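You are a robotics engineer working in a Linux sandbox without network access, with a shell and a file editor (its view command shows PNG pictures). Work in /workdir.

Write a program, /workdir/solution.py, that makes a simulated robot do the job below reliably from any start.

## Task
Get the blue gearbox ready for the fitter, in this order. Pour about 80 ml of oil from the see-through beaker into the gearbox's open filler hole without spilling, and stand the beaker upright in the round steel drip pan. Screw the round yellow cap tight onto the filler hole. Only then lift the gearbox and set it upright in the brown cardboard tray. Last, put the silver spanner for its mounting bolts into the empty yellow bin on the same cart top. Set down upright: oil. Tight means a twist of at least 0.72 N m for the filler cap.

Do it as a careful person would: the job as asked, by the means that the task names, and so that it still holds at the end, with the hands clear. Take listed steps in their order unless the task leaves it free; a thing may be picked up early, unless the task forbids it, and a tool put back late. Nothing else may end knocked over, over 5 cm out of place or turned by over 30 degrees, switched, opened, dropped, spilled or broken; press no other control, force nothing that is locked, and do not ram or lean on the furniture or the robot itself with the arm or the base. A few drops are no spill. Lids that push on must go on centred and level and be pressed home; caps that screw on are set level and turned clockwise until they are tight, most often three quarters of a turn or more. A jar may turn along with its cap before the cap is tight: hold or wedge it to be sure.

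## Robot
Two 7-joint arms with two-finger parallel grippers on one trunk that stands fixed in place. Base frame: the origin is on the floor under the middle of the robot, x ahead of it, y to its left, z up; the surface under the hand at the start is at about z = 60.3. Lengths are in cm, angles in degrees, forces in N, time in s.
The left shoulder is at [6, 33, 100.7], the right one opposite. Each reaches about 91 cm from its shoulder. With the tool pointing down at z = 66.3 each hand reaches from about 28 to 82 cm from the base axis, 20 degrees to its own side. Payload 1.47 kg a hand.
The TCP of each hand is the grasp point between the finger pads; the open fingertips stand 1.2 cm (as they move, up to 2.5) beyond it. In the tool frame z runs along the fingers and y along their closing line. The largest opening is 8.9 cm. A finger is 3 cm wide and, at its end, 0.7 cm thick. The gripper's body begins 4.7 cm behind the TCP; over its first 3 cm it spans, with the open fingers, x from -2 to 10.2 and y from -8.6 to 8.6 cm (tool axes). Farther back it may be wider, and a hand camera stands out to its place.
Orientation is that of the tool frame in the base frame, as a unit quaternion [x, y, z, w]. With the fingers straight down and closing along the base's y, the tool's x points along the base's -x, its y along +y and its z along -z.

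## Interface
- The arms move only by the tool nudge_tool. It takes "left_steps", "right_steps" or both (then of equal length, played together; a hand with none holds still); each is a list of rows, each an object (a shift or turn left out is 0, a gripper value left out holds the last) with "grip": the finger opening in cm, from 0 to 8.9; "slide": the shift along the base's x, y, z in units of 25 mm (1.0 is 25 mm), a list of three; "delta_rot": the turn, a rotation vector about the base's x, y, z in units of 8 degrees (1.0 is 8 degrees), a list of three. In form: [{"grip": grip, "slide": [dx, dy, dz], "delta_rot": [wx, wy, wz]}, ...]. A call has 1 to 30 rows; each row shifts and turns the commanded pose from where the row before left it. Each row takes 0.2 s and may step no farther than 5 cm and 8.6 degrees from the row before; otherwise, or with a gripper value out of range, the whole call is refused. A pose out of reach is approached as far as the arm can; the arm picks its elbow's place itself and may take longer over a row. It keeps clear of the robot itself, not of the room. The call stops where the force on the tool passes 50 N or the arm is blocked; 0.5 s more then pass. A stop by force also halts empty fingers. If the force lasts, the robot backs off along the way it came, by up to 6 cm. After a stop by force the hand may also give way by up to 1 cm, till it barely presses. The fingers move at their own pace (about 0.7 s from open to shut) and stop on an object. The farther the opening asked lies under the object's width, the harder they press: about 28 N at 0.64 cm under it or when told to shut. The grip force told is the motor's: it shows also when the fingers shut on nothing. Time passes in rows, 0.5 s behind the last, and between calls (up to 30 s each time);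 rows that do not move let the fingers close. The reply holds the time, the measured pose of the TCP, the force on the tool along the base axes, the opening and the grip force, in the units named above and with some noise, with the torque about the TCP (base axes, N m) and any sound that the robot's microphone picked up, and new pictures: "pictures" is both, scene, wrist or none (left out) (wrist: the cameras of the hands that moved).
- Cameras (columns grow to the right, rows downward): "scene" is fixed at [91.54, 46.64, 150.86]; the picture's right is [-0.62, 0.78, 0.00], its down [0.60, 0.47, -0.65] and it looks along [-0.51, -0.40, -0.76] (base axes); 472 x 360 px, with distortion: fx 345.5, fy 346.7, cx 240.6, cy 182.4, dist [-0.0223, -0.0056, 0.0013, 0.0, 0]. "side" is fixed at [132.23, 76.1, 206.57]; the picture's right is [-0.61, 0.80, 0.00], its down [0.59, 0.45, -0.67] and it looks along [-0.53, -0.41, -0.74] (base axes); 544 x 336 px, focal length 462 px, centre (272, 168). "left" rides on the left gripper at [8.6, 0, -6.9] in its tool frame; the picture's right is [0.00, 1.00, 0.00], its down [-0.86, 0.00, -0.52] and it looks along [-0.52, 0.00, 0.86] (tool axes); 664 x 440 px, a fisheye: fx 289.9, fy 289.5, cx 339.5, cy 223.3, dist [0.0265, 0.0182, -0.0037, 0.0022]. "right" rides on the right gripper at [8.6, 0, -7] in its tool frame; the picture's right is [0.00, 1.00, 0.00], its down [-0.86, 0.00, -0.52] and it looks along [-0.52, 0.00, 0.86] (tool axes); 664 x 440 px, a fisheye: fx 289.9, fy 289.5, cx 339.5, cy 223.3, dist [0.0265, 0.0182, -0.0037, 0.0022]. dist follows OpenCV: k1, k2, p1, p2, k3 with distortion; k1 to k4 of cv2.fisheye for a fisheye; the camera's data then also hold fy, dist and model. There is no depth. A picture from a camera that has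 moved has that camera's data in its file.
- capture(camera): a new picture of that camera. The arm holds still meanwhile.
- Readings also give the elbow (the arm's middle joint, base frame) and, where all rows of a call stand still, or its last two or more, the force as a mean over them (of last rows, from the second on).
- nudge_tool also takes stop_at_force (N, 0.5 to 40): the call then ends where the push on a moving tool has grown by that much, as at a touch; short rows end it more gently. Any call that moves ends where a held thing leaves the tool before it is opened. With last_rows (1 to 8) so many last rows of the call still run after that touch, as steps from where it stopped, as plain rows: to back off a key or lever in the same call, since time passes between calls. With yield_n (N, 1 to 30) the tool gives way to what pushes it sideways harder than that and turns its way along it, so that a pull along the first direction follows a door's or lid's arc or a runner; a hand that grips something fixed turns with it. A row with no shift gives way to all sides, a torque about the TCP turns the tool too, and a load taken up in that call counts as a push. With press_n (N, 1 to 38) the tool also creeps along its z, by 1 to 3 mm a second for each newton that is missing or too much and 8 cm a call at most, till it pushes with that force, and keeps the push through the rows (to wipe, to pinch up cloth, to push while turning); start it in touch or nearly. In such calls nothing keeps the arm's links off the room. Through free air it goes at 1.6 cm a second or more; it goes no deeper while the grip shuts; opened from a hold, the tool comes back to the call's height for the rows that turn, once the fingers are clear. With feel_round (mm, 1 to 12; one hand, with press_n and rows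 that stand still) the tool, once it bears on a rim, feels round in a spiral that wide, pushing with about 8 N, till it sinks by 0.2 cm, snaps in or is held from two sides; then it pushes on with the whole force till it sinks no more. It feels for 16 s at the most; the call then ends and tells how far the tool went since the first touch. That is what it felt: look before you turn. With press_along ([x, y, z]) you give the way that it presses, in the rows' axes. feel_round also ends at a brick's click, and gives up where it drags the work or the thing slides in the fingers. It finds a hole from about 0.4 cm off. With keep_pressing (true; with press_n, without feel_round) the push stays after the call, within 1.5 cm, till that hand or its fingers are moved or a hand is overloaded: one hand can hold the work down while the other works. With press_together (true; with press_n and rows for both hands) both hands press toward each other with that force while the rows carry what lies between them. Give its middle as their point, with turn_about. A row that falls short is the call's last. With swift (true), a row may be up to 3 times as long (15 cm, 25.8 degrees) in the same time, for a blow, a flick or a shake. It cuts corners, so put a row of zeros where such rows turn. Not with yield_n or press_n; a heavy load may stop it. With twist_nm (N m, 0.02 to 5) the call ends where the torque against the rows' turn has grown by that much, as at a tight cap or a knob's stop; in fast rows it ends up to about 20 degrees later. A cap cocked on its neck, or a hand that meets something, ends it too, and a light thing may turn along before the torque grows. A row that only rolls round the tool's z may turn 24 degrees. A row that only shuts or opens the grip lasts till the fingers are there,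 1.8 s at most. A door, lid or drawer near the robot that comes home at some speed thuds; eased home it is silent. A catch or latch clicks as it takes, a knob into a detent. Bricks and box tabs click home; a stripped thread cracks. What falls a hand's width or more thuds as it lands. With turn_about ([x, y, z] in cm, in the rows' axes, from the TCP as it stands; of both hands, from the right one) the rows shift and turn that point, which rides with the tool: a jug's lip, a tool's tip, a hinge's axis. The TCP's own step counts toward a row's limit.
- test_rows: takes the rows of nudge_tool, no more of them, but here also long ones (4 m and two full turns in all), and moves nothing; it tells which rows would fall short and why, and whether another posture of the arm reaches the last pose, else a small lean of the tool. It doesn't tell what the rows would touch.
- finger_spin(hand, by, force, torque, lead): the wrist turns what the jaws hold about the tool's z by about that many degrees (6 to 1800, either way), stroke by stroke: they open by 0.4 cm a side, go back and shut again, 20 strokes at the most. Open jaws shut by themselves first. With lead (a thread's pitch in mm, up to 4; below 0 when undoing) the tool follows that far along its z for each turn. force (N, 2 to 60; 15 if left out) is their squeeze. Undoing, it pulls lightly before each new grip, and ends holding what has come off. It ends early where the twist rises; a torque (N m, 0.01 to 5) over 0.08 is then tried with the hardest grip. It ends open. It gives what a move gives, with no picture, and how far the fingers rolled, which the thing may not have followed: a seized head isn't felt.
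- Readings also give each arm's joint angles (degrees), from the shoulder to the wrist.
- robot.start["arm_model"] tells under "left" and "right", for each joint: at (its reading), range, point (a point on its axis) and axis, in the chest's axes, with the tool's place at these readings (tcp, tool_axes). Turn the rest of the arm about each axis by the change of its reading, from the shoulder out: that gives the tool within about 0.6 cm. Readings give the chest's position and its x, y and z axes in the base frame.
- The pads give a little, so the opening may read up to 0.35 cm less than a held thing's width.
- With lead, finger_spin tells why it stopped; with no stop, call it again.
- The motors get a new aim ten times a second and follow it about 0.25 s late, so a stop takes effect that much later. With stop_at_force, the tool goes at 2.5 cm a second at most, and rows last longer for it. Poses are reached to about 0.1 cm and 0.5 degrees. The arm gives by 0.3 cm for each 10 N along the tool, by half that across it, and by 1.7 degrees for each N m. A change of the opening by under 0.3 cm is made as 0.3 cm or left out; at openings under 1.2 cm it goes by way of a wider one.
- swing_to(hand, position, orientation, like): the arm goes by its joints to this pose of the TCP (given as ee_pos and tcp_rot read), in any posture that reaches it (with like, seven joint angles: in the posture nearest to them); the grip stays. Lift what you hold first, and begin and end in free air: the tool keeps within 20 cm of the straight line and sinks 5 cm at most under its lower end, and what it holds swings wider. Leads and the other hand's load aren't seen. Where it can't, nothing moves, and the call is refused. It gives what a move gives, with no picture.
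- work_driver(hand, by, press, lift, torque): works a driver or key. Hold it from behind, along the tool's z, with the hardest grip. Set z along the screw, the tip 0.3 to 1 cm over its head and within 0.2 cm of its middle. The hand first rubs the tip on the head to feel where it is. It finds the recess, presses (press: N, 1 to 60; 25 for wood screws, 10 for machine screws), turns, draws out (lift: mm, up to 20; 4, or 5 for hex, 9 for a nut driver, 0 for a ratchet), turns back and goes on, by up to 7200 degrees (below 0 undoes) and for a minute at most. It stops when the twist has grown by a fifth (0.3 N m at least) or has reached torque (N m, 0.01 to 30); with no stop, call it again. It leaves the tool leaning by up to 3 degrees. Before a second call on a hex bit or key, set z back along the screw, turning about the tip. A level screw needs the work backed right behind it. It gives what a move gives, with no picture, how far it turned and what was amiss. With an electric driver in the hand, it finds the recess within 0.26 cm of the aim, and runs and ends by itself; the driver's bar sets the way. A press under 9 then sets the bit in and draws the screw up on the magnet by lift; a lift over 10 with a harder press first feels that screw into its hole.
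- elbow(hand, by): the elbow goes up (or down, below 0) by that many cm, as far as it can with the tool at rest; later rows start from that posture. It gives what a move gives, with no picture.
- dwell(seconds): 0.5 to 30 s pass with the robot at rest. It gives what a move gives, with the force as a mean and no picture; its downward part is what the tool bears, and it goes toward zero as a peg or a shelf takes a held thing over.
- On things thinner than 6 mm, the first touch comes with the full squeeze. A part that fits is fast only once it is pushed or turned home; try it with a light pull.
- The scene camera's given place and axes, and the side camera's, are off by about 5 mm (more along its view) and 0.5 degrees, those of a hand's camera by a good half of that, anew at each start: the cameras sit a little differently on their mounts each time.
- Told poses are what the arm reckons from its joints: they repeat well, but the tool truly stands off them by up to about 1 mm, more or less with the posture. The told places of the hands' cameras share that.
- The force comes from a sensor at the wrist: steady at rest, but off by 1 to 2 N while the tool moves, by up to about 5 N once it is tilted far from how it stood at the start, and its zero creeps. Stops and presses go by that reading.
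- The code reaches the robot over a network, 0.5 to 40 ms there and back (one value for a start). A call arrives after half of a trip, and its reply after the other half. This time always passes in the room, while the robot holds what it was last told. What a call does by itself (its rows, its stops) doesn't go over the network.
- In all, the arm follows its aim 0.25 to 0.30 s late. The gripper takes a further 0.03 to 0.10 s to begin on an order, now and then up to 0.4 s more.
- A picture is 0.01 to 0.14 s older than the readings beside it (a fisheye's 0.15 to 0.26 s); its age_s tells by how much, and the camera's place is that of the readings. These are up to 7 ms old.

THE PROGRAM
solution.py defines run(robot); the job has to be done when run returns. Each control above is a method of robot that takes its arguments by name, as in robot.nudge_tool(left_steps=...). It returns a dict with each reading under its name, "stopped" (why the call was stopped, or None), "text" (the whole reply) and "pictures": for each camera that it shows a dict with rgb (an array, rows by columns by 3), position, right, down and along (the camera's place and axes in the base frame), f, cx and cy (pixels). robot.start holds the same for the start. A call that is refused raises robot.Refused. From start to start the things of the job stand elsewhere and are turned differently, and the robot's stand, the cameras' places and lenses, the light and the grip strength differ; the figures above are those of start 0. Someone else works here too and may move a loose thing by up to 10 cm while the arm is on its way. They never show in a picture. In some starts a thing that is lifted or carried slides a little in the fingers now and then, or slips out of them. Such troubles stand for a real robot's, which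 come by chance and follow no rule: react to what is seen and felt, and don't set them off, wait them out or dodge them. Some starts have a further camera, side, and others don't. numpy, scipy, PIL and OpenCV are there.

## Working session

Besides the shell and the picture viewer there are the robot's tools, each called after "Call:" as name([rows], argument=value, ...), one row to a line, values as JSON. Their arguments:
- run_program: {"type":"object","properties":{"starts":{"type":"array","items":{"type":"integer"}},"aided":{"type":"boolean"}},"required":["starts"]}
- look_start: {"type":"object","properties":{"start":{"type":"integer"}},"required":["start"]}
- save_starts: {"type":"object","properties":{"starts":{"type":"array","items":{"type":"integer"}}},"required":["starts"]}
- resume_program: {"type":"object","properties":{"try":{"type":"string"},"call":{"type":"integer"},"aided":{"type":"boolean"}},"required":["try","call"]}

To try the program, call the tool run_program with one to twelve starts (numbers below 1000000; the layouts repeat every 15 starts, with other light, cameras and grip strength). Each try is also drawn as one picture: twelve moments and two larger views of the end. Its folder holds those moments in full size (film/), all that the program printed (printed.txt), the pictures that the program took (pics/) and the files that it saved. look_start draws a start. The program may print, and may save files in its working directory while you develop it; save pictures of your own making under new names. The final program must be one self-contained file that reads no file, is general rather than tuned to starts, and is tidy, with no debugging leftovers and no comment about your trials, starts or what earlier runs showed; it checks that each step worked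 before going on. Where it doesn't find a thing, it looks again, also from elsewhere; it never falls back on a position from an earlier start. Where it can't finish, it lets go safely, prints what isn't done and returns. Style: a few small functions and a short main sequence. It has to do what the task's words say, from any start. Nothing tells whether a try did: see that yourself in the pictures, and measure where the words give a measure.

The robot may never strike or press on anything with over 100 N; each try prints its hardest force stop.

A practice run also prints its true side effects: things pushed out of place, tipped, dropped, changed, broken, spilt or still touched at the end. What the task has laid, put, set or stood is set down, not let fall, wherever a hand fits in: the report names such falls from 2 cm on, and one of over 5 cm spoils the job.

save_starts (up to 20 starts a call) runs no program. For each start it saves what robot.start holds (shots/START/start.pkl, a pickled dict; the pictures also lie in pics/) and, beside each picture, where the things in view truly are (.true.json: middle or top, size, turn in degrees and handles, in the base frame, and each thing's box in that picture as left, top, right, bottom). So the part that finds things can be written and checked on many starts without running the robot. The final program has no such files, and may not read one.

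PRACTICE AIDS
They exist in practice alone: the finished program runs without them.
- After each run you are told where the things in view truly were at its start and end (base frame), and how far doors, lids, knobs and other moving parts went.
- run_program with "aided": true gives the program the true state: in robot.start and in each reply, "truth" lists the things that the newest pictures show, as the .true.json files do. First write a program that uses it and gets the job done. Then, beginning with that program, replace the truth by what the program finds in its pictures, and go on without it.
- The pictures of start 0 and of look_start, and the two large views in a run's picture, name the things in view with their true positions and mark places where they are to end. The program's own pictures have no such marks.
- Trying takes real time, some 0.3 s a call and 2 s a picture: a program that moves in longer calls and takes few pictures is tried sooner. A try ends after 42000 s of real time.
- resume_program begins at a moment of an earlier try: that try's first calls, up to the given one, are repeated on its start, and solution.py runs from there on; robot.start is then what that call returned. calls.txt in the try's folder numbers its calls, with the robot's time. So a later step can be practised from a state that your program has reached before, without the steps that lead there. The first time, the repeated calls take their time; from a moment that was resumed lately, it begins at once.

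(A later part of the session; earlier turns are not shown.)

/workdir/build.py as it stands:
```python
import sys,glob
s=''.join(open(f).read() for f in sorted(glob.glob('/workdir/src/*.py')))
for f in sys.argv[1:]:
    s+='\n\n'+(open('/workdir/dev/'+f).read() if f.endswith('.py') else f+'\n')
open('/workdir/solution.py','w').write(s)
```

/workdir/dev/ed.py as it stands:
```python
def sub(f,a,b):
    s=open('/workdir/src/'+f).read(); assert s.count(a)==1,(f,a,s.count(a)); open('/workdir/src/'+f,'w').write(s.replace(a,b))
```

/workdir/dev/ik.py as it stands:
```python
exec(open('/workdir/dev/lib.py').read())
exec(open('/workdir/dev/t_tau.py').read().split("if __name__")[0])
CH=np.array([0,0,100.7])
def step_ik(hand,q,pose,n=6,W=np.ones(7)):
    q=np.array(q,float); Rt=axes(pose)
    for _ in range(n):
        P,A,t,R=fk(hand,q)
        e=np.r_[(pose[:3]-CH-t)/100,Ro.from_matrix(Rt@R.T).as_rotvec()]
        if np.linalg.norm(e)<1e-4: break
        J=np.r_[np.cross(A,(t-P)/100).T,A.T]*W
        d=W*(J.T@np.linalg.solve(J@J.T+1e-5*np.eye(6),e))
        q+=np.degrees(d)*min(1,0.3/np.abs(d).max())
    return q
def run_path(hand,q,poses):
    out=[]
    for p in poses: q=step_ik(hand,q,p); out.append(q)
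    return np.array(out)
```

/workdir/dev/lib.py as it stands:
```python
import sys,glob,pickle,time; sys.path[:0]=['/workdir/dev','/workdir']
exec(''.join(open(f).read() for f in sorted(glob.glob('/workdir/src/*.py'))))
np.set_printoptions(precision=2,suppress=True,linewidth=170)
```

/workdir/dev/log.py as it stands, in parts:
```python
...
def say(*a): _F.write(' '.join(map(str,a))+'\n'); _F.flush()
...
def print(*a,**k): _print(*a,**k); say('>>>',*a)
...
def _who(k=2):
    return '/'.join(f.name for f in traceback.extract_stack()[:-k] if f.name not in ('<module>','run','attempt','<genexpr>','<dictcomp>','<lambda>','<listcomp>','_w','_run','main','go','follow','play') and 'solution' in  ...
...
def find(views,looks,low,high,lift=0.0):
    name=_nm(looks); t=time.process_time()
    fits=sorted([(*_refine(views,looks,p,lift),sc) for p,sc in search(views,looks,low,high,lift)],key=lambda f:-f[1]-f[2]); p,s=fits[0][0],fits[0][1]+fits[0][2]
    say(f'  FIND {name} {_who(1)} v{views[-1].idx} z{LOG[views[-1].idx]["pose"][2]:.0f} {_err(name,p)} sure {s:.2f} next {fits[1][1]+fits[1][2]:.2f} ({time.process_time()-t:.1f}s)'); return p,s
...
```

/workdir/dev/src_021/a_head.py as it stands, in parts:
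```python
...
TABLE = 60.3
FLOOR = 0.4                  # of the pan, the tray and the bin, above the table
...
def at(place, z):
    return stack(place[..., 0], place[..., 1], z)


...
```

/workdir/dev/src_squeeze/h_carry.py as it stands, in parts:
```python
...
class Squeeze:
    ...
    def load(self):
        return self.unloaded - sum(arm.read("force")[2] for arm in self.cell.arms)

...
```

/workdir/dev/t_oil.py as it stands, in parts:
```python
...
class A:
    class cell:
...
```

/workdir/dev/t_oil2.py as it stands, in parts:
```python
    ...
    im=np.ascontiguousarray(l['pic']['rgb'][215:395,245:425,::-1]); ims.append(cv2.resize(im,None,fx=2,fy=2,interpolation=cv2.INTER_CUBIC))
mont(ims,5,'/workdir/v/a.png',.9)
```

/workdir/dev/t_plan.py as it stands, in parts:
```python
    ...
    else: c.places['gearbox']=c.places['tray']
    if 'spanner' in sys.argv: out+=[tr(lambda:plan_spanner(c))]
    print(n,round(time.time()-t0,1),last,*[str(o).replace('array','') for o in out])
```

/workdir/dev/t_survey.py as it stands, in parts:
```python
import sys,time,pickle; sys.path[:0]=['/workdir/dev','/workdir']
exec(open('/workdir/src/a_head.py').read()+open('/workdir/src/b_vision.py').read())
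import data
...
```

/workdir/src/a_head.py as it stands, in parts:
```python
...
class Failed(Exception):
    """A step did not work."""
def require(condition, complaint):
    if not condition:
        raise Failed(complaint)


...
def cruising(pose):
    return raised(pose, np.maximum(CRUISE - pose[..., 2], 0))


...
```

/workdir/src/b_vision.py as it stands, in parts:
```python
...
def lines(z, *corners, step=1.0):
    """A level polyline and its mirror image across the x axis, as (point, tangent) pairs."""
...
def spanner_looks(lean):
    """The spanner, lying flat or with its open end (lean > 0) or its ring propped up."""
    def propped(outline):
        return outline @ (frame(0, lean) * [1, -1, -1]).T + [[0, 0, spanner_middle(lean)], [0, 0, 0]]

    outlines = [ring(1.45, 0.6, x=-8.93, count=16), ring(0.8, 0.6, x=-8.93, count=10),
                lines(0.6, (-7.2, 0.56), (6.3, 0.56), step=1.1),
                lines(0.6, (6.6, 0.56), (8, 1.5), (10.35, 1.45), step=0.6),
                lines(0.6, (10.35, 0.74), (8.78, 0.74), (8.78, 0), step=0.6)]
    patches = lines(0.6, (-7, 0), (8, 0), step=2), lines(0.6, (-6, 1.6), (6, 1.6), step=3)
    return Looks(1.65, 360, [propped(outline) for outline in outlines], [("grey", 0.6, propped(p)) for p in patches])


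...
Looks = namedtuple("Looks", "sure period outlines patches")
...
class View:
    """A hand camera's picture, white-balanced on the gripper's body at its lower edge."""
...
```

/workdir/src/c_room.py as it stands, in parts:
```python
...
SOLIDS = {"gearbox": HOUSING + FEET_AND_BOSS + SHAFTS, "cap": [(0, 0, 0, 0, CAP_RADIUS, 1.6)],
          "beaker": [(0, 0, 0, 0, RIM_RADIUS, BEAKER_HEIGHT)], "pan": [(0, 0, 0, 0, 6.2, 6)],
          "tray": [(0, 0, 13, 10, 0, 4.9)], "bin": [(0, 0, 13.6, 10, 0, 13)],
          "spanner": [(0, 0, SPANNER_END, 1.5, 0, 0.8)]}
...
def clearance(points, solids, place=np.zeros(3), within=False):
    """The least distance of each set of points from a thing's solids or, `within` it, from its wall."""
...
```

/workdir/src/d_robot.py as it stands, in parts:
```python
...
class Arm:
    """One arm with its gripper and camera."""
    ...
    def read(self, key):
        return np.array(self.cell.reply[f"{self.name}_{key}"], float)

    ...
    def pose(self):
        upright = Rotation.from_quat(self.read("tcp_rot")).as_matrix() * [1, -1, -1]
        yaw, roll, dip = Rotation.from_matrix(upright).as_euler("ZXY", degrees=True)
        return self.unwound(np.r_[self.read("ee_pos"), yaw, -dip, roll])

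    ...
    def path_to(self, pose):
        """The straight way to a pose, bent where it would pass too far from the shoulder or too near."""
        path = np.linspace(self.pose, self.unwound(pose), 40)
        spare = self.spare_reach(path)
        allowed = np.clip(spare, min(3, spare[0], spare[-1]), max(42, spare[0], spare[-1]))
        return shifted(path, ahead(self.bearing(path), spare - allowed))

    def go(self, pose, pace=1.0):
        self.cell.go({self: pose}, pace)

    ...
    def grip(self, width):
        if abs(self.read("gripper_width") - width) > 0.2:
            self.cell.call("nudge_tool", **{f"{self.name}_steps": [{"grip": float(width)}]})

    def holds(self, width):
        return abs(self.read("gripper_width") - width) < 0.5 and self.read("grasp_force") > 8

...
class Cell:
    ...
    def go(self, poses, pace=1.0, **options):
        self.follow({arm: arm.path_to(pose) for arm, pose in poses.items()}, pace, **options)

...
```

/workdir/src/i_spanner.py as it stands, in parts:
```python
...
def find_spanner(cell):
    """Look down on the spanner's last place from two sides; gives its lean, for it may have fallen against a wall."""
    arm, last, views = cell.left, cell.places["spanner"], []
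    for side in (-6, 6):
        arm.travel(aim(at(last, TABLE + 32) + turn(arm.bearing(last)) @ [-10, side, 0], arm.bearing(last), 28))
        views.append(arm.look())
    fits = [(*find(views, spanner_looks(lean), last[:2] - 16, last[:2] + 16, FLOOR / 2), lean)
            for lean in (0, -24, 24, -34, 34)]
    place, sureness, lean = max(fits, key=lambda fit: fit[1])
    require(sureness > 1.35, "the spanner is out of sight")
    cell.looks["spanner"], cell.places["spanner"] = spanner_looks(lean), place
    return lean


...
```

```bash
cd /workdir && export OMP_NUM_THREADS=1 && sed -i 's/plan_spanner(c))/plan_spanner(c,0))/' dev/t_plan.py && python3 dev/t_plan.py oil cap spanner 2>&1 | cut -c1-300; cat > dev/t_lean.py <<'EOF'
exec(open('/workdir/dev/lib.py').read())
for r in sorted(glob.glob('/workdir/runs/021_start*')):
    L=pickle.load(open(r+'/log.pkl','rb'))
    for i,l in enumerate(L):
        t=l['raw'].get('spanner')
        if t and t['tilt']>5 and 'stow_spanner' != l['who'].split('/')[-1]: print(r[-7:],i,l['who'],l['pose'],t['centre'],t['yaw'],t['tilt'],l['width'])
EOF
python3 dev/t_lean.py | cut -c1-330
```

```text
0 1.7 [1.6, 1.1, 1.9, 0.6, 1.5, 2.8, 2.1] 245.0 20.0 225.0 10.0 310.0 {'right': ([146.,  65., -30.]), 'left': ([16.,  0.,  0.])} (([  0.,   0.,  63., 180.,   0.,   0.]), ([  0.,   0.,  63., 330.,   0.,   0.]))
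1 1.8 [1.5, 0.8, 1.6, 0.7, 1.3, 2.5, 2.2] 245.0 70.0 225.0 350.0 0.0 {'right': ([445.,  65.,   0.]), 'left': ([435.,   0.,   0.])} (([  0.,   0.,  63., 180.,   0.,   0.]), ([ 0.,  0., 63.,  0.,  0.,  0.]))
2 2.2 [1.6, 1.0, 1.6, 0.7, 1.5, 2.3, 3.3] 255.0 345.0 240.0 0.0 260.0 {'right': ([98., 65.,  0.]), 'left': ([-2.,  0.,  0.])} (([ 0.,  0., 63.,  0.,  0.,  0.]), ([  0.,  -3.,  63.,   0.,   0., -24.]))
3 1.6 [2.2, 1.1, 1.5, 0.8, 1.3, 5.3, 2.8] 60.0 235.0 250.0 90.0 190.0 {'left': ([179.,  45.,  15.]), 'right': ([189.,   0.,   0.])} (([ 0.,  0., 63.,  0.,  0.,  0.]), ([-1.,  0., 63.,  0.,  0.,  0.]))
4 2.1 [1.6, 1.7, 1.8, 0.7, 1.5, 2.8, 2.2] 270.0 225.0 250.0 350.0 210.0 {'right': ([162.,  65.,   0.]), 'left': ([302.,   0.,   0.])} (([  0.,   0.,  63., 180.,   0.,   0.]), ([  0.,   0.,  63., 330.,   0.,   0.]))
5 1.8 [1.7, 1.1, 1.6, 0.8, 1.4, 2.7, 2.3] 60.0 310.0 250.0 310.0 90.0 {'left': ([260.,  45.,  30.]), 'right': ([330.,   0.,   0.])} (([ 0.,  0., 63.,  0.,  0.,  0.]), ([  0.,   0.,  63., 330.,   0.,   0.]))
6 1.9 [1.8, 0.9, 1.4, 0.8, 1.4, 2.4, 3.7] 45.0 70.0 230.0 30.0 10.0 {'right': ([435.,  65.,   0.]), 'left': ([435.,   0.,   0.])} (([  0.,   0.,  63., 180.,   0.,   0.]), ([ 0.,  3., 63.,  0.,  0., 24.]))
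7 1.8 [4.5, 0.9, 1.6, 0.7, 1.5, 2.6, 1.8] 45.0 60.0 270.0 20.0 350.0 {'right': ([100.,  65.,  30.]), 'left': ([-90.,   0.,   0.])} (([ 0.,  0., 63.,  0.,  0.,  0.]), ([ 0.,  0., 63., 30.,  0.,  0.]))
8 2.0 [1.9, 2.0, 1.5, 0.7, 1.3, 2.7, 3.0] 55.0 295.0 250.0 350.0 210.0 {'left': ([223.,  65.,  30.]), 'right': ([33.,  0.,  0.])} (([  0.,   0.,  63., 180.,   0.,   0.]), ([ -1.,  -2.,  63.,  15.,   0., -12.]))
9 1.5 [1.7, 0.8, 1.6, 0.8, 1.4, 2.5, 2.2] 50.0 65.0 225.0 350.0 350.0 {'right': ([93., 65.,  0.]), 'left': ([83.,  0.,  0.])} (([ 0.,  0., 63.,  0.,  0.,  0.]), ([ 0.,  0., 63., 30.,  0.,  0.]))
10 2.4 [1.5, 1.4, 1.6, 0.7, 1.3, 2.3, 2.8] 245.0 225.0 235.0 10.0 120.0 {'left': ([236.,  65.,   0.]), 'right': ([376.,   0.,   0.])} (([  0.,   0.,  63., 180.,   0.,   0.]), ([ -0.,   3.,  63., 180.,   0., -24.]))
11 2.4 [1.5, 1.5, 1.6, 0.8, 1.4, 3.1, 2.7] 290.0 240.0 230.0 0.0 170.0 {'left': ([272.,  65., -30.]), 'right': ([42.,  0.,  0.])} (([  0.,   0.,  63., 180.,   0.,   0.]), ([  0.,  -2.,  63.,   0.,   0., -12.]))
12 1.7 [1.9, 1.5, 1.4, 0.8, 1.3, 2.8, 4.3] 30.0 35.0 240.0 350.0 340.0 {'right': ([449.,  65., -30.]), 'left': ([319.,   0.,   0.])} (([ 0.,  0., 63.,  0.,  0.,  0.]), ([ -2.,  -1.,  63.,  30.,   0., -24.]))
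13 3.3 [1.6, 0.9, 1.5, 0.6, 1.4, 3.0, 2.3] 55.0 5.0 230.0 10.0 300.0 {'right': ([158.,  65., -30.]), 'left': ([28.,  0.,  0.])} (([  0.,   0.,  63., 180.,   0.,   0.]), ([  0.,   0.,  63., 330.,   0.,   0.]))
14 3.4 [1.5, 1.0, 1.6, 0.7, 1.5, 2.8, 1.8] 255.0 25.0 220.0 50.0 310.0 {'right': ([143.,  65., -30.]), 'left': ([13.,  0.,  0.])} (([ 0.,  0., 63.,  0.,  0.,  0.]), ([  0.,   0.,  63., 330.,   0.,   0.]))
_start9 58 trial/survey [46.97 27.11 95.01  0.11 -0.   -0.11] [64.9, 23.2, 64.8] 25.0 21 2.5
_start9 59 trial/survey [ 46.99 -19.04  95.01   0.23   0.     0.23] [64.9, 23.2, 64.8] 25.0 21 8.85
_start9 60 trial/survey [63.97 22.   91.97 -0.17 27.77  0.28] [64.9, 23.2, 64.8] 25.0 21 2.5
_start9 61 trial/survey [ 63.98 -13.95  91.95  -0.33  28.02   0.08] [64.9, 23.2, 64.8] 25.0 21 8.85
_start9 62 trial/stow_spanner/spanner_in_bin [63.04 25.13 92.27 -7.76 27.95  0.16] [64.9, 23.2, 64.8] 25.0 21 2.5
_start9 63 trial/stow_spanner/survey [47.04 26.98 95.01  0.    0.23  0.11] [64.9, 23.2, 64.8] 25.0 21 2.5
_start9 64 trial/stow_spanner/survey [ 47.   -19.02  95.05  -0.23   0.23   0.12] [64.9, 23.2, 64.8] 25.0 21 8.85
_start9 65 trial/stow_spanner/survey [63.93 22.   91.98 -0.22 27.66  0.05] [64.9, 23.2, 64.8] 25.0 21 2.5
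_start9 66 trial/stow_spanner/survey [ 64.01 -14.02  91.93  -0.03  27.41  -0.11] [64.9, 23.2, 64.8] 25.0 21 8.85
_start9 67 trial/stow_spanner/survey [ 42.05  30.    87.02 -69.57  10.35  -0.22] [64.9, 23.2, 64.8] 25.0 21 2.5
_start9 68 trial/stow_spanner/survey [ 42.   -21.92  87.07  70.13  10.54   0.03] [64.9, 23.2, 64.8] 25.0 21 8.85
_start9 69 trial/stow_spanner/approach [ 36.3  -26.92  86.32  -0.11  -0.11   0.23] [64.9, 23.2, 64.8] 25.0 21 4.02
```

```bash
cd /workdir && export OMP_NUM_THREADS=1 && cat > dev/t_lean.py <<'EOF'
exec(open('/workdir/dev/lib.py').read())
def test(r,idx,last):
    L=pickle.load(open(f'/workdir/runs/{r}/log.pkl','rb'))
    V=[View(L[i]['pic'],L[i]['mount']) for i in idx]; last=np.array(last); t=L[idx[-1]]['raw']['spanner']
    print(r,idx,t['centre'],t['yaw'],t['tilt'])
    for lean in (0,-24,24,-34,34):
        t0=time.time(); print('  ',lean,*find(V,spanner_looks(lean),last-16,last+16,FLOOR/2),round(time.time()-t0,1))
    return L
L=test('021_start9',[60,62],[63,24]); test('021_start9',[62],[63,24]); test('021_start10',[77,79],[60,25]); test('021_start10',[77,85],[76,20])
cv2.imwrite('/workdir/v/a.png',L[62]['pic']['rgb'][...,::-1])
EOF
python3 dev/t_lean.py; cat /tmp/carry.txt | cut -c1-260
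```

```text
021_start9 [60, 62] [64.9, 23.2, 64.8] 25.0 21
   0 [64.59 23.28 24.35] 1.3511181 0.8
   -24 [64.99 23.26 25.38] 1.5087298 2.8
   24 [ 65.48  23.5  205.31] 1.3076699 1.3
   -34 [58.45 38.44 15.29] 1.3179871 2.0
   34 [ 50.8   26.15 169.21] 1.1872637 2.2
021_start9 [62] [64.9, 23.2, 64.8] 25.0 21
   0 [ 61.9   12.18 316.18] 1.2010978 0.8
   -24 [58.06 39.09 10.6 ] 1.3617463 1.4
   24 [ 57.36  39.08 348.53] 1.3072481 0.9
   -34 [58.45 38.46 15.66] 1.378825 1.1
   34 [ 60.29  39.1  354.2 ] 1.0259367 2.3
021_start10 [77, 79] [54.8, 25.6, 60.7] -112.0 0
   0 [61.47 35.76 -0.29] 1.5395265 0.8
   -24 [63.25 34.04  5.58] 1.3708476 3.4
   24 [ 61.75  34.02 351.69] 1.32114 2.6
   -34 [63.43 33.64 14.07] 1.329812 2.0
   34 [65.98 33.7   1.05] 1.1635783 2.1
021_start10 [77, 85] [79.6, 16.4, 61.1] 78.0 0
   0 [79.71 16.35 78.23] 1.5474925 0.3
   -24 [63.83 34.67  0.99] 1.4420872 1.7
   24 [ 62.65  34.23 349.18] 1.2479483 3.2
   -34 [63.85 34.26  4.13] 1.2154399 3.9
   34 [ 77.    33.72 194.69] 1.2353435 2.9
0 hop  [  30.   -6. -124.] [ 44.  -2. -55.] c10.0 8s  | r 70,20,0 q[54 17 1 143 -37 33 143] q4>132 lee32 dq5 t[29.  1. 14.] | l 90,-32,-24 q[17 73 41 73 -14 74 10] q4>73 lee45 dq3 t[36. 15. 11.]
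0 TRAY [ 44.  -2. -55.] [ 64.   4. -95.] c7.3 7s  | l 330,20,0 q[13 32 27 130 12 8 -62] q4>70 lee50 dq5 t[42. 10. 18.] | r 0,-32,-12 q[-16 58 36 99 -7 53 76] q4>84 lee53 dq3 t[37. 13. 14.]
1 TRAY [ 45.  -5. 175.] [ 71.   0. 256.] c10.2 7s  | l 20,40,0 q[2 68 47 77 -13 75 -123] q4>73 lee49 dq3 t[41. 17. 17.] | r 180,34,0 q[30 62 42 131 69 -69 -14] q4>91 lee26 dq6 t[36. 15. 14.]
2 TRAY [ 36. -12. -82.] [ 74.  -8. -96.] c10.2 7s  | l 20,55,0 q[0 77 57 136 9 -61 -69] q4>61 lee34 dq5 t[43. 21. 13.] | r 0,-18,-12 q[-34 35 36 144 -10 21 93] q4>41 lee34 dq8 t[44. 12. 17.]
3 TRAY [36.  3. -1.] [62. -0.  0.] c11.9 7s  | r 70,20,0 q[25 27 17 142 -27 -6 -3] q4>97 lee37 dq11 t[36. 13. 17.] | l 270,34,-36 q[-25 50 37 128 16 40 -87] q4>45 lee34 dq7 t[41. 13. 14.]
4 TRAY [ 27.  -6. -18.] [ 70.  -6. -90.] c8.6 10s  | l 10,40,0 q[63 48 28 125 85 -58 -19] q4>69 lee37 dq6 t[42. 16. 16.] | r 0,-32,0 q[-18 51 42 120 -17 46 53] q4>75 lee49 dq3 t[39. 13. 15.]
5 hop  [50. -4. 80.] [54. -3. 66.] c6.0 26s  | r 30,40,0 q[-22 51 46 116 11 30 -107] q4>114 lee63 dq3 t[28. 16. 14.] | l 0,-32,0 q[-15 52 36 117 13 18 76] q4>92 lee57 dq5 t[35. 13. 14.]
5 TRAY [54. -3. 66.] [78. -1. 66.] c16.4 17s  | r 0,55,0 q[-38 75 60 130 7 -21 -90] q4>67 lee36 dq5 t[42. 22. 13.] | l 270,56,-12 q[24 68 20 130 10 -75 -4] q4>95 lee20 dq5 t[38.  8. 13.]
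```

View /workdir/v/a.png

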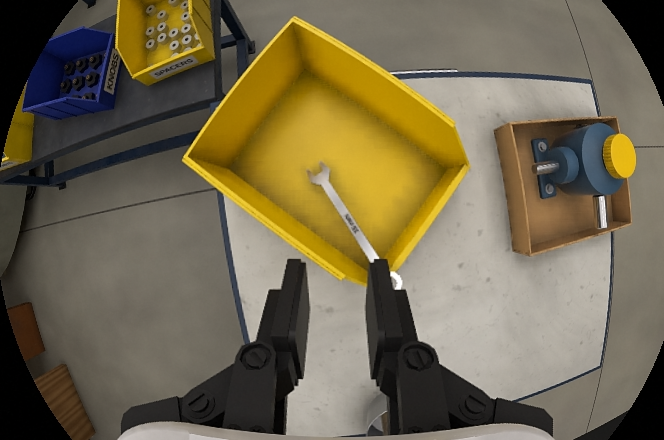

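```bash
cd /workdir && export OMP_NUM_THREADS=1 && python3 - <<'EOF'
import sys; sys.path.insert(0,'/workdir/dev')
from ed import sub
sub('b_vision.py','''    patches = lines(0.6, (-7, 0), (8, 0), step=2), lines(0.6, (-6, 1.6), (6, 1.6), step=3)
    return Looks(1.65, 360, [propped(outline) for outline in outlines], [("grey", 0.6, propped(p)) for p in patches])
''','''    shank, around = propped(lines(0.6, (-7, 0), (8, 0), step=2)), propped(lines(0.6, (-6, 1.6), (6, 1.6), step=3))
    return Looks(1.65, 360, [propped(outline) for outline in outlines],
                 [("grey", 0.6, shank), ("grey", 0.6, around), ("yellow", 0.6, around)])
''')
EOF
python3 dev/t_lean.py; cat /tmp/carry.txt | cut -c1-260 | tail -n +9
```

```text
021_start9 [60, 62] [64.9, 23.2, 64.8] 25.0 21
   0 [64.59 23.28 24.35] 1.636836 0.5
   -24 [64.99 23.26 25.37] 1.8763452 2.6
   24 [ 65.48  23.5  205.31] 1.6005232 2.3
   -34 [65.55 23.46 25.66] 1.6374762 4.5
   34 [ 65.03  23.22 205.42] 1.473258 3.3
021_start9 [62] [64.9, 23.2, 64.8] 25.0 21
   0 [ 65.09  23.54 204.2 ] 1.4767708 0.5
   -24 [64.97 23.41 24.45] 1.5327938 1.6
   24 [ 65.46  23.6  204.76] 1.4630568 2.3
   -34 [ 64.87  23.32 203.79] 1.4671257 2.7
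   34 [65.4  23.53 23.6 ] 1.3809965 2.2
021_start10 [77, 79] [54.8, 25.6, 60.7] -112.0 0
   0 [61.47 35.76 -0.29] 1.5395265 0.7
   -24 [63.25 34.04  5.58] 1.371309 2.4
   24 [ 66.8   32.76 354.55] 1.2929662 3.0
   -34 [63.43 33.64 14.07] 1.32987 4.4
   34 [ 65.91  32.33 350.51] 1.2150571 4.0
021_start10 [77, 85] [79.6, 16.4, 61.1] 78.0 0
   0 [79.71 16.34 78.25] 1.8440876 0.3
   -24 [78.74 17.08 71.56] 1.7523307 2.6
   24 [78.57 16.07 83.49] 1.5797935 1.8
   -34 [78.2  16.59 68.72] 1.3670919 2.0
   34 [78.02 15.53 86.49] 1.4353888 1.8
6 hop  [ 49.  -7. 165.] [ 54.  -5. 219.] c7.5 7s  | l 90,40,0 q[-23 71 59 110 -38 24 -60] q4>110 lee47 dq4 t[34. 23. 14.] | r 90,-32,-12 q[-29 45 40 133 35 12 76] q4>66 lee46 dq6 t[40. 11. 14.]
6 TRAY [ 54.  -5. 219.] [ 83.   4. 179.] c13.0 6s  | l 120,55,0 q[14 70 46 112 33 -68 -47] q4>49 lee27 dq8 t[46. 19. 14.] | r 90,-32,36 q[-43 78 53 109 -21 19 42] q4>52 lee29 dq4 t[44. 21. 16.]
7 hop  [  35.   -4. -170.] [  53.   -8. -217.] c7.5 11s  | l 90,20,0 q[24 27 27 141 18 -2 -52] q4>87 lee39 dq5 t[38. 10. 17.] | r 90,-32,-48 q[-26 62 39 111 -2 62 107] q4>111 lee55 dq3 t[26. 16.  6.]
7 TRAY [  53.   -8. -217.] [  80.  -13. -257.] c11.7 14s  | r 320,55,0 q[-41 69 56 112 3 34 -108] q4>67 lee37 dq3 t[41. 22. 13.] | l 180,45,12 q[16 68 38 129 30 -69 -51] q4>50 lee26 dq9 t[44. 16. 14.]
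8 TRAY [ 40. -20. -47.] [ 76.  -6. -90.] c9.6 11s  | l 10,55,0 q[29 78 53 106 34 -71 -56] q4>45 lee24 dq8 t[45. 20. 14.] | r 0,-32,12 q[-49 52 42 122 -9 38 38] q4>69 lee44 dq3 t[41. 15. 16.]
9 TRAY [  46.   -4. -177.] [  70.  -17. -267.] c9.3 14s  | r 340,40,0 q[-12 64 49 89 -16 73 -126] q4>89 lee49 dq3 t[36. 17. 15.] | l 180,34,0 q[64 54 13 112 93 -43 -25] q4>58 lee37 dq9 t[42. 15. 15.]
```

```bash
cd /workdir && cat > dev/x6.py <<'EOF'
_travel=Arm.travel; DROPS=[0]
def travel(self,pose,pace=1.0):
    if _who(1).endswith('move_spanner/travel') and DROPS[0]<2 and self.holds(1.3):
        DROPS[0]+=1; rng=np.random.default_rng(int(abs(self.pose[0])*1000))
        path=self.path_to(cruising(pose)); b=self.cell.places['bin']
        gap=np.array([clearance(at(p,TABLE)[None],SOLIDS['bin'],b) for p in path])
        k=abs(gap-rng.uniform(*[(1,9),(-4,3)][DROPS[0]-1])).argmin()
        self.go(path[max(k,1)]); self.grip(3); say('DROP at gap',gap[k]); raise Failed('dropped')
    _travel(self,pose,pace)
Arm.travel=travel
STEPS=STEPS[-1:]
EOF
python3 - <<'EOF'
import sys; sys.path.insert(0,'/workdir/dev')
from ed import sub
sub('i_spanner.py','require(sureness > 1.35, "the spanner is out of sight")','require(sureness > 1.58, "the spanner is out of sight")')
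EOF
python3 build.py log.py x6.py && python3 -c "import solution" && cat /tmp/carry.txt | cut -c1-260 | tail -n +15
```

```text
10 hop  [ 38. -11.  56.] [ 51. -17.  44.] c9.8 13s  | r 70,55,0 q[-39 49 48 130 17 45 -134] q4>108 lee41 dq3 t[28. 16. 11.] | l 0,-32,-12 q[-9 53 41 124 13 9 58] q4>66 lee44 dq7 t[41. 13. 15.]
10 TRAY [ 51. -17.  44.] [ 71. -25.   4.] c11.4 6s  | r 80,40,0 q[-34 52 45 109 0 51 -120] q4>79 lee53 dq3 t[39. 15. 16.] | l 270,45,12 q[33 64 28 118 32 -54 -48] q4>37 lee23 dq11 t[45. 15. 14.]
```

Call:
run_program(starts=[0,1,2,3,4,5,6,7,8,9,11,13], aided=true)

```text
start 0: the program ran to its end; ended at 428 s after 228 calls; force stops 0; side effects: none; picture: runs/025_start0/film.png
truly, at the start (base frame, cm): oil beaker middle [49.2, -0.6, 66.3], turned 167.0 degrees; worm gearbox middle [30.9, -9.0, 66.2], turned -124.0 degrees; wash beaker top [25.1, 26.7, 60.7], turned 8.0 degrees; kit tray top [66.8, 1.7, 60.7], turned 85.0 degrees; spanner middle [42.0, 22.0, 60.7], turned 90.0 degrees; parts bin middle [65.4, 30.6, 66.8], turned -90.0 degrees; filler cap middle [50.0, -20.4, 61.1], turned -90.0 degrees; cleaning pan middle [25.1, 26.7, 63.3], turned 8.0 degrees; kit tray middle [66.8, 1.7, 62.8], turned 85.0 degrees
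truly, at the end (base frame, cm): oil beaker middle [49.2, -0.6, 66.3], turned 167.0 degrees; worm gearbox middle [30.9, -9.0, 66.2], turned -124.0 degrees; wash beaker top [25.1, 26.7, 60.7], turned 8.0 degrees; kit tray top [66.8, 1.7, 60.7], turned 85.0 degrees; spanner middle [47.0, 20.8, 60.6], turned 86.0 degrees; parts bin middle [65.7, 30.8, 66.8], turned -90.0 degrees
truly, parts that move: tool cart first drawer slides from 0 (shut) to 460 (open) mm: 0 at the start, 0 to 0 on the way, 0 at the end; tool cart second drawer slides from 0 (shut) to 460 (open) mm: 0 at the start, 0 to 0 on the way, 0 at the end
Could not put the spanner into the bin: dropped
Could not put the spanner into the bin: a move was stopped: stopped in row 4 (left hand): the held thing left the tool; the commanded pose is now the measured one
Could not put the spanner into the bin: a move was stopped: stopped in row 4 (left hand): the held thing left the tool; the commanded pose is now the measured one
Could not put the spanner into the bin: a move was stopped: stopped in row 8 (left hand): the held thing left the tool; the commanded pose is now the measured one
Could not put the spanner into the bin: dropped
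Could not put the spanner into the bin: there is no room to move the spanner
Not done: put the spanner into the bin
real 1071 calls 228 pics 56

start 1: the program ran to its end; ended at 312 s after 154 calls; force stops 0; side effects: none; picture: runs/025_start1/film.png
truly, at the start (base frame, cm): oil beaker middle [42.4, 8.6, 66.3], turned -176.0 degrees; worm gearbox middle [43.1, -7.4, 66.2], turned 175.0 degrees; wash beaker top [30.4, 19.0, 60.7], turned -90.0 degrees; kit tray top [72.9, -2.5, 60.7], turned 76.0 degrees; spanner middle [42.5, 29.0, 60.7], turned 97.0 degrees; parts bin middle [72.4, 31.7, 66.8], turned -163.0 degrees; filler cap middle [51.4, -23.0, 61.1], turned -90.0 degrees
truly, at the end (base frame, cm): oil beaker middle [42.4, 8.6, 66.3], turned -176.0 degrees; worm gearbox middle [43.1, -7.4, 66.2], turned 175.0 degrees; wash beaker top [30.4, 19.0, 60.7], turned -90.0 degrees; kit tray top [72.9, -2.5, 60.7], turned 76.0 degrees; spanner middle [57.9, 35.9, 60.7], turned 98.0 degrees; parts bin middle [72.6, 31.6, 66.8], turned -163.0 degrees
truly, parts that move: tool cart first drawer slides from 0 (shut) to 460 (open) mm: 0 at the start, 0 to 0 on the way, 0 at the end
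Could not put the spanner into the bin: dropped
Could not put the spanner into the bin: there is no room to move the spanner
Could not put the spanner into the bin: there is no room to move the spanner
Could not put the spanner into the bin: there is no room to move the spanner
Could not put the spanner into the bin: there is no room to move the spanner
Could not put the spanner into the bin: there is no room to move the spanner
Not done: put the spanner into the bin
real 931 calls 154 pics 40

start 2: the program ran to its end; ended at 366 s after 174 calls; force stops 0; side effects: none; picture: runs/025_start2/film.png
truly, at the start (base frame, cm): oil beaker middle [55.0, -3.4, 66.3], turned 110.0 degrees; worm gearbox middle [39.2, -13.6, 66.2], turned -82.0 degrees; wash beaker top [31.0, 27.6, 60.7], turned 129.0 degrees; kit tray top [76.0, -10.1, 60.7], turned 84.0 degrees; spanner middle [49.9, 19.3, 60.7], turned 60.0 degrees; parts bin middle [78.7, 22.4, 66.8], turned 1.0 degrees; filler cap middle [58.1, -28.0, 61.1], turned -90.0 degrees; cleaning pan middle [31.0, 27.6, 63.3], turned 129.0 degrees
truly, at the end (base frame, cm): oil beaker middle [55.0, -3.4, 66.3], turned 110.0 degrees; worm gearbox middle [39.2, -13.6, 66.2], turned -82.0 degrees; wash beaker top [31.0, 27.6, 60.7], turned 129.0 degrees; kit tray top [76.0, -10.1, 60.7], turned 84.0 degrees; spanner middle [74.3, 15.5, 64.7], turned 77.0 degrees; parts bin middle [78.7, 22.4, 66.8], turned 1.0 degrees; cleaning pan middle [31.0, 27.6, 63.3], turned 129.0 degrees
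truly, parts that move: tool cart first drawer slides from 0 (shut) to 460 (open) mm: 0 at the start, 0 to 0 on the way, 0 at the end; tool cart second drawer slides from 0 (shut) to 460 (open) mm: 0 at the start, 0 to 0 on the way, 0 at the end
Could not put the spanner into the bin: dropped
Could not put the spanner into the bin: dropped
Could not put the spanner into the bin: there is no room to move the spanner
Could not put the spanner into the bin: there is no room to move the spanner
Could not put the spanner into the bin: there is no room to move the spanner
Could not put the spanner into the bin: there is no room to move the spanner
Not done: put the spanner into the bin
real 996 calls 174 pics 44

start 3: the program ran to its end; ended at 307 s after 152 calls; force stops 0; side effects: wrench on the floor; wrench was dropped, not set down; picture: runs/025_start3/film.png
truly, at the start (base frame, cm): oil beaker middle [72.3, 22.2, 66.3], turned -15.0 degrees; worm gearbox middle [38.3, 5.4, 66.2], turned -1.0 degrees; wash beaker top [37.6, 26.9, 60.7], turned -88.0 degrees; kit tray top [64.6, 2.6, 60.7], turned 180.0 degrees; spanner middle [47.1, 36.5, 60.7], turned 1.0 degrees; parts bin middle [75.4, 37.9, 66.8], turned -90.0 degrees; filler cap middle [60.0, -13.1, 61.1], turned -90.0 degrees; kit tray middle [64.6, 2.6, 62.8], turned 180.0 degrees; cleaning pan middle [37.6, 26.9, 63.3], turned -88.0 degrees
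truly, at the end (base frame, cm): oil beaker middle [72.3, 22.2, 66.3], turned -15.0 degrees; worm gearbox middle [38.3, 5.4, 66.2], turned -1.0 degrees; wash beaker top [37.6, 26.9, 60.7], turned -88.0 degrees; kit tray top [64.6, 2.6, 60.7], turned 180.0 degrees; spanner middle [66.3, 61.6, 0.3], turned -147.0 degrees; parts bin middle [75.4, 37.9, 66.8], turned -90.0 degrees; cleaning pan middle [37.6, 26.9, 63.3], turned -88.0 degrees
truly, parts that move: tool cart first drawer slides from 0 (shut) to 460 (open) mm: 0 at the start, 0 to 0 on the way, 0 at the end
Could not put the spanner into the bin: dropped
Could not put the spanner into the bin: the spanner is out of sight
Could not put the spanner into the bin: the spanner is out of sight
Could not put the spanner into the bin: the spanner is out of sight
Could not put the spanner into the bin: the spanner is out of sight
Could not put the spanner into the bin: the spanner is out of sight
Not done: put the spanner into the bin
real 904 calls 152 pics 44

start 4: the program ran to its end; ended at 200 s after 105 calls; force stops 0; side effects: none; picture: runs/025_start4/film.png
truly, at the start (base frame, cm): oil beaker middle [51.1, 5.7, 66.3], turned -124.0 degrees; worm gearbox middle [30.3, -4.4, 66.2], turned -18.0 degrees; wash beaker top [27.8, 34.6, 60.7], turned -106.0 degrees; kit tray top [73.1, -8.0, 60.7], turned -90.0 degrees; spanner middle [46.7, 25.8, 60.7], turned 94.0 degrees; parts bin middle [71.5, 28.0, 66.8], turned -90.0 degrees; cleaning pan middle [27.8, 34.6, 63.3], turned -106.0 degrees; filler cap middle [56.1, -23.0, 61.1], turned -90.0 degrees
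truly, at the end (base frame, cm): oil beaker middle [51.1, 5.7, 66.3], turned -124.0 degrees; worm gearbox middle [30.3, -4.4, 66.2], turned -18.0 degrees; wash beaker top [27.8, 34.6, 60.7], turned -106.0 degrees; kit tray top [73.1, -8.0, 60.7], turned -90.0 degrees; spanner middle [66.1, 28.0, 61.1], turned 122.0 degrees; parts bin middle [71.5, 28.1, 66.8], turned -90.0 degrees; cleaning pan middle [27.8, 34.6, 63.3], turned -106.0 degrees
truly, parts that move: tool cart first drawer slides from 0 (shut) to 460 (open) mm: 0 at the start, 0 to 0 on the way, 0 at the end; tool cart second drawer slides from 0 (shut) to 460 (open) mm: 0 at the start, 0 to 0 on the way, 0 at the end
Could not put the spanner into the bin: dropped
Could not put the spanner into the bin: dropped
The job is done.
real 531 calls 105 pics 26

start 5: the program ran to its end; ended at 368 s after 174 calls; force stops 0; side effects: none; picture: runs/025_start5/film.png
truly, at the start (base frame, cm): oil beaker middle [55.0, 16.7, 66.3], turned -90.0 degrees; worm gearbox middle [47.8, -1.1, 66.2], turned 80.0 degrees; wash beaker top [31.5, 31.6, 60.7], turned -71.0 degrees; kit tray top [76.1, 2.1, 60.7], turned 66.0 degrees; spanner middle [45.0, 24.8, 60.7], turned -102.0 degrees; parts bin middle [70.4, 32.7, 66.8], turned -90.0 degrees; filler cap middle [55.0, -18.3, 61.1], turned -90.0 degrees; cleaning pan middle [31.5, 31.6, 63.3], turned -71.0 degrees
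truly, at the end (base frame, cm): oil beaker middle [55.2, 16.5, 66.3], turned -86.0 degrees; worm gearbox middle [47.8, -1.1, 66.2], turned 80.0 degrees; wash beaker top [31.5, 31.6, 60.7], turned -71.0 degrees; kit tray top [76.1, 2.1, 60.7], turned 66.0 degrees; spanner middle [63.9, 26.5, 64.8], turned 169.0 degrees; parts bin middle [70.4, 32.7, 66.8], turned -90.0 degrees; cleaning pan middle [31.5, 31.6, 63.3], turned -71.0 degrees
truly, parts that move: tool cart first drawer slides from 0 (shut) to 460 (open) mm: 0 at the start, 0 to 0 on the way, 0 at the end; tool cart second drawer slides from 0 (shut) to 460 (open) mm: 0 at the start, 0 to 0 on the way, 0 at the end
Could not put the spanner into the bin: dropped
Could not put the spanner into the bin: dropped
Could not put the spanner into the bin: there is no room to move the spanner
Could not put the spanner into the bin: there is no room to move the spanner
Could not put the spanner into the bin: there is no room to move the spanner
Could not put the spanner into the bin: there is no room to move the spanner
Not done: put the spanner into the bin
real 1053 calls 174 pics 44

start 6: the program ran to its end; ended at 325 s after 161 calls; force stops 0; side effects: none; picture: runs/025_start6/film.png
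truly, at the start (base frame, cm): oil beaker middle [61.6, 8.0, 66.3], turned 84.0 degrees; worm gearbox middle [45.8, -8.9, 66.2], turned 165.0 degrees; wash beaker top [35.4, 14.0, 60.7], turned 90.0 degrees; kit tray top [81.1, 1.2, 60.7], turned 179.0 degrees; spanner middle [52.5, 13.6, 60.7], turned 95.0 degrees; parts bin middle [80.0, 30.3, 66.8], turned -174.0 degrees; filler cap middle [65.7, -18.0, 61.1], turned -90.0 degrees; cleaning pan middle [35.4, 14.0, 63.3], turned 90.0 degrees
truly, at the end (base frame, cm): oil beaker middle [61.6, 8.0, 66.3], turned 84.0 degrees; worm gearbox middle [45.8, -8.9, 66.2], turned 165.0 degrees; wash beaker top [35.4, 14.0, 60.7], turned 90.0 degrees; kit tray top [81.5, 1.1, 60.7], turned 178.0 degrees; spanner middle [68.8, 17.3, 61.9], turned 86.0 degrees; parts bin middle [80.1, 30.3, 66.8], turned -174.0 degrees
truly, parts that move: tool cart first drawer slides from 0 (shut) to 460 (open) mm: 0 at the start, 0 to 0 on the way, 0 at the end; tool cart second drawer slides from 0 (shut) to 460 (open) mm: 0 at the start, 0 to 0 on the way, 0 at the end
Could not put the spanner into the bin: a move was stopped: stopped in row 6 (left hand): the held thing left the tool; the commanded pose is now the measured one
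Could not put the spanner into the bin: dropped
Could not put the spanner into the bin: the spanner is out of sight
Could not put the spanner into the bin: the spanner is out of sight
Could not put the spanner into the bin: the spanner is out of sight
Could not put the spanner into the bin: the spanner is out of sight
Not done: put the spanner into the bin
real 955 calls 161 pics 44

start 7: the program ran to its end; ended at 309 s after 154 calls; force stops 0; side effects: none; picture: runs/025_start7/film.png
truly, at the start (base frame, cm): oil beaker middle [80.2, 19.1, 66.3], turned 3.0 degrees; worm gearbox middle [33.7, -7.0, 66.2], turned -170.0 degrees; wash beaker top [31.5, 40.3, 60.7], turned -137.0 degrees; kit tray top [77.2, -11.6, 60.7], turned 103.0 degrees; spanner middle [39.4, 14.3, 60.7], turned 17.0 degrees; parts bin middle [68.4, 34.8, 66.8], turned -93.0 degrees; filler cap middle [58.7, -18.0, 61.1], turned -90.0 degrees; cleaning pan middle [31.5, 40.3, 63.3], turned -137.0 degrees
truly, at the end (base frame, cm): oil beaker middle [80.2, 19.1, 66.3], turned 3.0 degrees; worm gearbox middle [33.7, -7.0, 66.2], turned -170.0 degrees; wash beaker top [31.5, 40.3, 60.7], turned -137.0 degrees; kit tray top [77.2, -11.6, 60.7], turned 103.0 degrees; spanner middle [49.2, 27.3, 60.7], turned 74.0 degrees; parts bin middle [68.5, 34.8, 66.8], turned -92.0 degrees; cleaning pan middle [31.5, 40.3, 63.3], turned -137.0 degrees
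truly, parts that move: tool cart first drawer slides from 0 (shut) to 460 (open) mm: 0 at the start, 0 to 0 on the way, 0 at the end; tool cart second drawer slides from 0 (shut) to 460 (open) mm: 0 at the start, 0 to 0 on the way, 0 at the end
Could not put the spanner into the bin: dropped
Could not put the spanner into the bin: there is no room to move the spanner
Could not put the spanner into the bin: there is no room to move the spanner
Could not put the spanner into the bin: there is no room to move the spanner
Could not put the spanner into the bin: there is no room to move the spanner
Could not put the spanner into the bin: there is no room to move the spanner
Not done: put the spanner into the bin
real 970 calls 154 pics 40

start 8: the program ran to its end; ended at 271 s after 142 calls; force stops 0; side effects: none; picture: runs/025_start8/film.png
truly, at the start (base frame, cm): oil beaker middle [65.4, 11.7, 66.3], turned 43.0 degrees; worm gearbox middle [43.4, -19.2, 66.2], turned -47.0 degrees; wash beaker top [33.8, 29.7, 60.7], turned -83.0 degrees; kit tray top [78.5, -8.0, 60.7], turned -90.0 degrees; spanner middle [45.9, 19.2, 60.7], turned 175.0 degrees; parts bin middle [76.9, 28.0, 66.8], turned -90.0 degrees; filler cap middle [61.5, -23.0, 61.1], turned -90.0 degrees; cleaning pan middle [33.8, 29.7, 63.3], turned -83.0 degrees
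truly, at the end (base frame, cm): oil beaker middle [65.4, 11.7, 66.3], turned 43.0 degrees; worm gearbox middle [43.4, -19.2, 66.2], turned -47.0 degrees; wash beaker top [33.8, 29.7, 60.7], turned -83.0 degrees; kit tray top [78.5, -8.0, 60.7], turned -90.0 degrees; spanner middle [75.4, 26.1, 61.0], turned -150.0 degrees; parts bin middle [77.0, 27.9, 66.8], turned -90.0 degrees; cleaning pan middle [33.8, 29.7, 63.3], turned -83.0 degrees
truly, parts that move: tool cart first drawer slides from 0 (shut) to 460 (open) mm: 0 at the start, 0 to 0 on the way, 0 at the end; tool cart second drawer slides from 0 (shut) to 460 (open) mm: 0 at the start, 0 to 0 on the way, 0 at the end
Could not put the spanner into the bin: dropped
Could not put the spanner into the bin: dropped
The job is done.
real 744 calls 142 pics 33

start 9: the program ran to its end; ended at 304 s after 154 calls; force stops 0; side effects: none; picture: runs/025_start9/film.png
truly, at the start (base frame, cm): oil beaker middle [47.5, 14.3, 66.3], turned -7.0 degrees; worm gearbox middle [44.4, -6.7, 66.2], turned -177.0 degrees; wash beaker top [30.9, 19.0, 60.7], turned -90.0 degrees; kit tray top [67.3, -14.9, 60.7], turned -87.0 degrees; spanner middle [46.1, 30.0, 60.7], turned 76.0 degrees; parts bin middle [73.1, 24.1, 66.8], turned -44.0 degrees; filler cap middle [51.9, -23.0, 61.1], turned -90.0 degrees; cleaning pan middle [30.9, 19.0, 63.3], turned -90.0 degrees
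truly, at the end (base frame, cm): oil beaker middle [47.5, 14.3, 66.3], turned -7.0 degrees; worm gearbox middle [44.4, -6.7, 66.2], turned -177.0 degrees; wash beaker top [30.9, 19.0, 60.7], turned -90.0 degrees; kit tray top [67.3, -14.9, 60.7], turned -87.0 degrees; spanner middle [55.7, 27.6, 60.7], turned 47.0 degrees; parts bin middle [73.3, 24.0, 66.8], turned -43.0 degrees
truly, parts that move: tool cart first drawer slides from 0 (shut) to 460 (open) mm: 0 at the start, 0 to 0 on the way, 0 at the end; tool cart second drawer slides from 0 (shut) to 460 (open) mm: 0 at the start, 0 to 0 on the way, 0 at the end
Could not put the spanner into the bin: dropped
Could not put the spanner into the bin: there is no room to move the spanner
Could not put the spanner into the bin: there is no room to move the spanner
Could not put the spanner into the bin: there is no room to move the spanner
Could not put the spanner into the bin: there is no room to move the spanner
Could not put the spanner into the bin: there is no room to move the spanner
Not done: put the spanner into the bin
real 961 calls 154 pics 40

start 11: the program ran to its end; ended at 343 s after 172 calls; force stops 0; side effects: none; picture: runs/025_start11/film.png
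truly, at the start (base frame, cm): oil beaker middle [56.9, 35.4, 66.3], turned -167.0 degrees; worm gearbox middle [37.8, -13.0, 66.2], turned 2.0 degrees; wash beaker top [30.9, 21.2, 60.7], turned 56.0 degrees; kit tray top [72.5, -9.4, 60.7], turned -99.0 degrees; spanner middle [45.7, 21.0, 60.7], turned -104.0 degrees; parts bin middle [75.8, 28.6, 66.8], turned -8.0 degrees; filler cap middle [55.0, -16.6, 61.1], turned -90.0 degrees
truly, at the end (base frame, cm): oil beaker middle [56.9, 35.4, 66.3], turned -167.0 degrees; worm gearbox middle [37.8, -13.0, 66.2], turned 2.0 degrees; wash beaker top [30.9, 21.2, 60.7], turned 56.0 degrees; kit tray top [72.5, -9.4, 60.7], turned -99.0 degrees; spanner middle [62.9, 25.5, 60.6], turned -94.0 degrees; parts bin middle [75.8, 28.6, 66.8], turned -8.0 degrees
truly, parts that move: tool cart first drawer slides from 0 (shut) to 460 (open) mm: 0 at the start, 0 to 0 on the way, 0 at the end; tool cart second drawer slides from 0 (shut) to 460 (open) mm: 0 at the start, 0 to 0 on the way, 0 at the end
Could not put the spanner into the bin: a move was stopped: stopped in row 6 (left hand): the held thing left the tool; the commanded pose is now the measured one
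Could not put the spanner into the bin: a move was stopped: stopped in row 5 (left hand): the held thing left the tool; the commanded pose is now the measured one
Could not put the spanner into the bin: there is no room to move the spanner
Could not put the spanner into the bin: there is no room to move the spanner
Could not put the spanner into the bin: there is no room to move the spanner
Could not put the spanner into the bin: there is no room to move the spanner
Not done: put the spanner into the bin
real 958 calls 172 pics 44

start 13: the program ran to its end; ended at 283 s after 139 calls; force stops 0; side effects: none; picture: runs/025_start13/film.png
truly, at the start (base frame, cm): oil beaker middle [53.9, 14.4, 66.3], turned 3.0 degrees; worm gearbox middle [35.4, -7.2, 66.2], turned -112.0 degrees; wash beaker top [32.0, 20.8, 60.7], turned -166.0 degrees; kit tray top [76.7, 6.5, 60.7], turned 0.0 degrees; spanner middle [46.1, 37.0, 60.7], turned 144.0 degrees; parts bin middle [70.4, 34.7, 66.8], turned -90.0 degrees; filler cap middle [55.0, -16.3, 61.1], turned -90.0 degrees; cleaning pan middle [32.0, 20.8, 63.3], turned -166.0 degrees; kit tray middle [76.7, 6.5, 62.8], turned 0.0 degrees
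truly, at the end (base frame, cm): oil beaker middle [53.9, 14.4, 66.3], turned 3.0 degrees; worm gearbox middle [35.4, -7.2, 66.2], turned -112.0 degrees; wash beaker top [32.0, 20.8, 60.7], turned -166.0 degrees; kit tray top [76.7, 6.5, 60.7], turned 0.0 degrees; spanner middle [49.4, 39.0, 61.2], turned 78.0 degrees; parts bin middle [70.4, 34.7, 66.8], turned -90.0 degrees
truly, parts that move: tool cart first drawer slides from 0 (shut) to 460 (open) mm: 0 at the start, 0 to 0 on the way, 0 at the end
Could not put the spanner into the bin: dropped
Could not put the spanner into the bin: the spanner is out of sight
Could not put the spanner into the bin: the spanner is out of sight
Could not put the spanner into the bin: the spanner is out of sight
Could not put the spanner into the bin: the spanner is out of sight
Could not put the spanner into the bin: the spanner is out of sight
Not done: put the spanner into the bin
real 885 calls 139 pics 40
```

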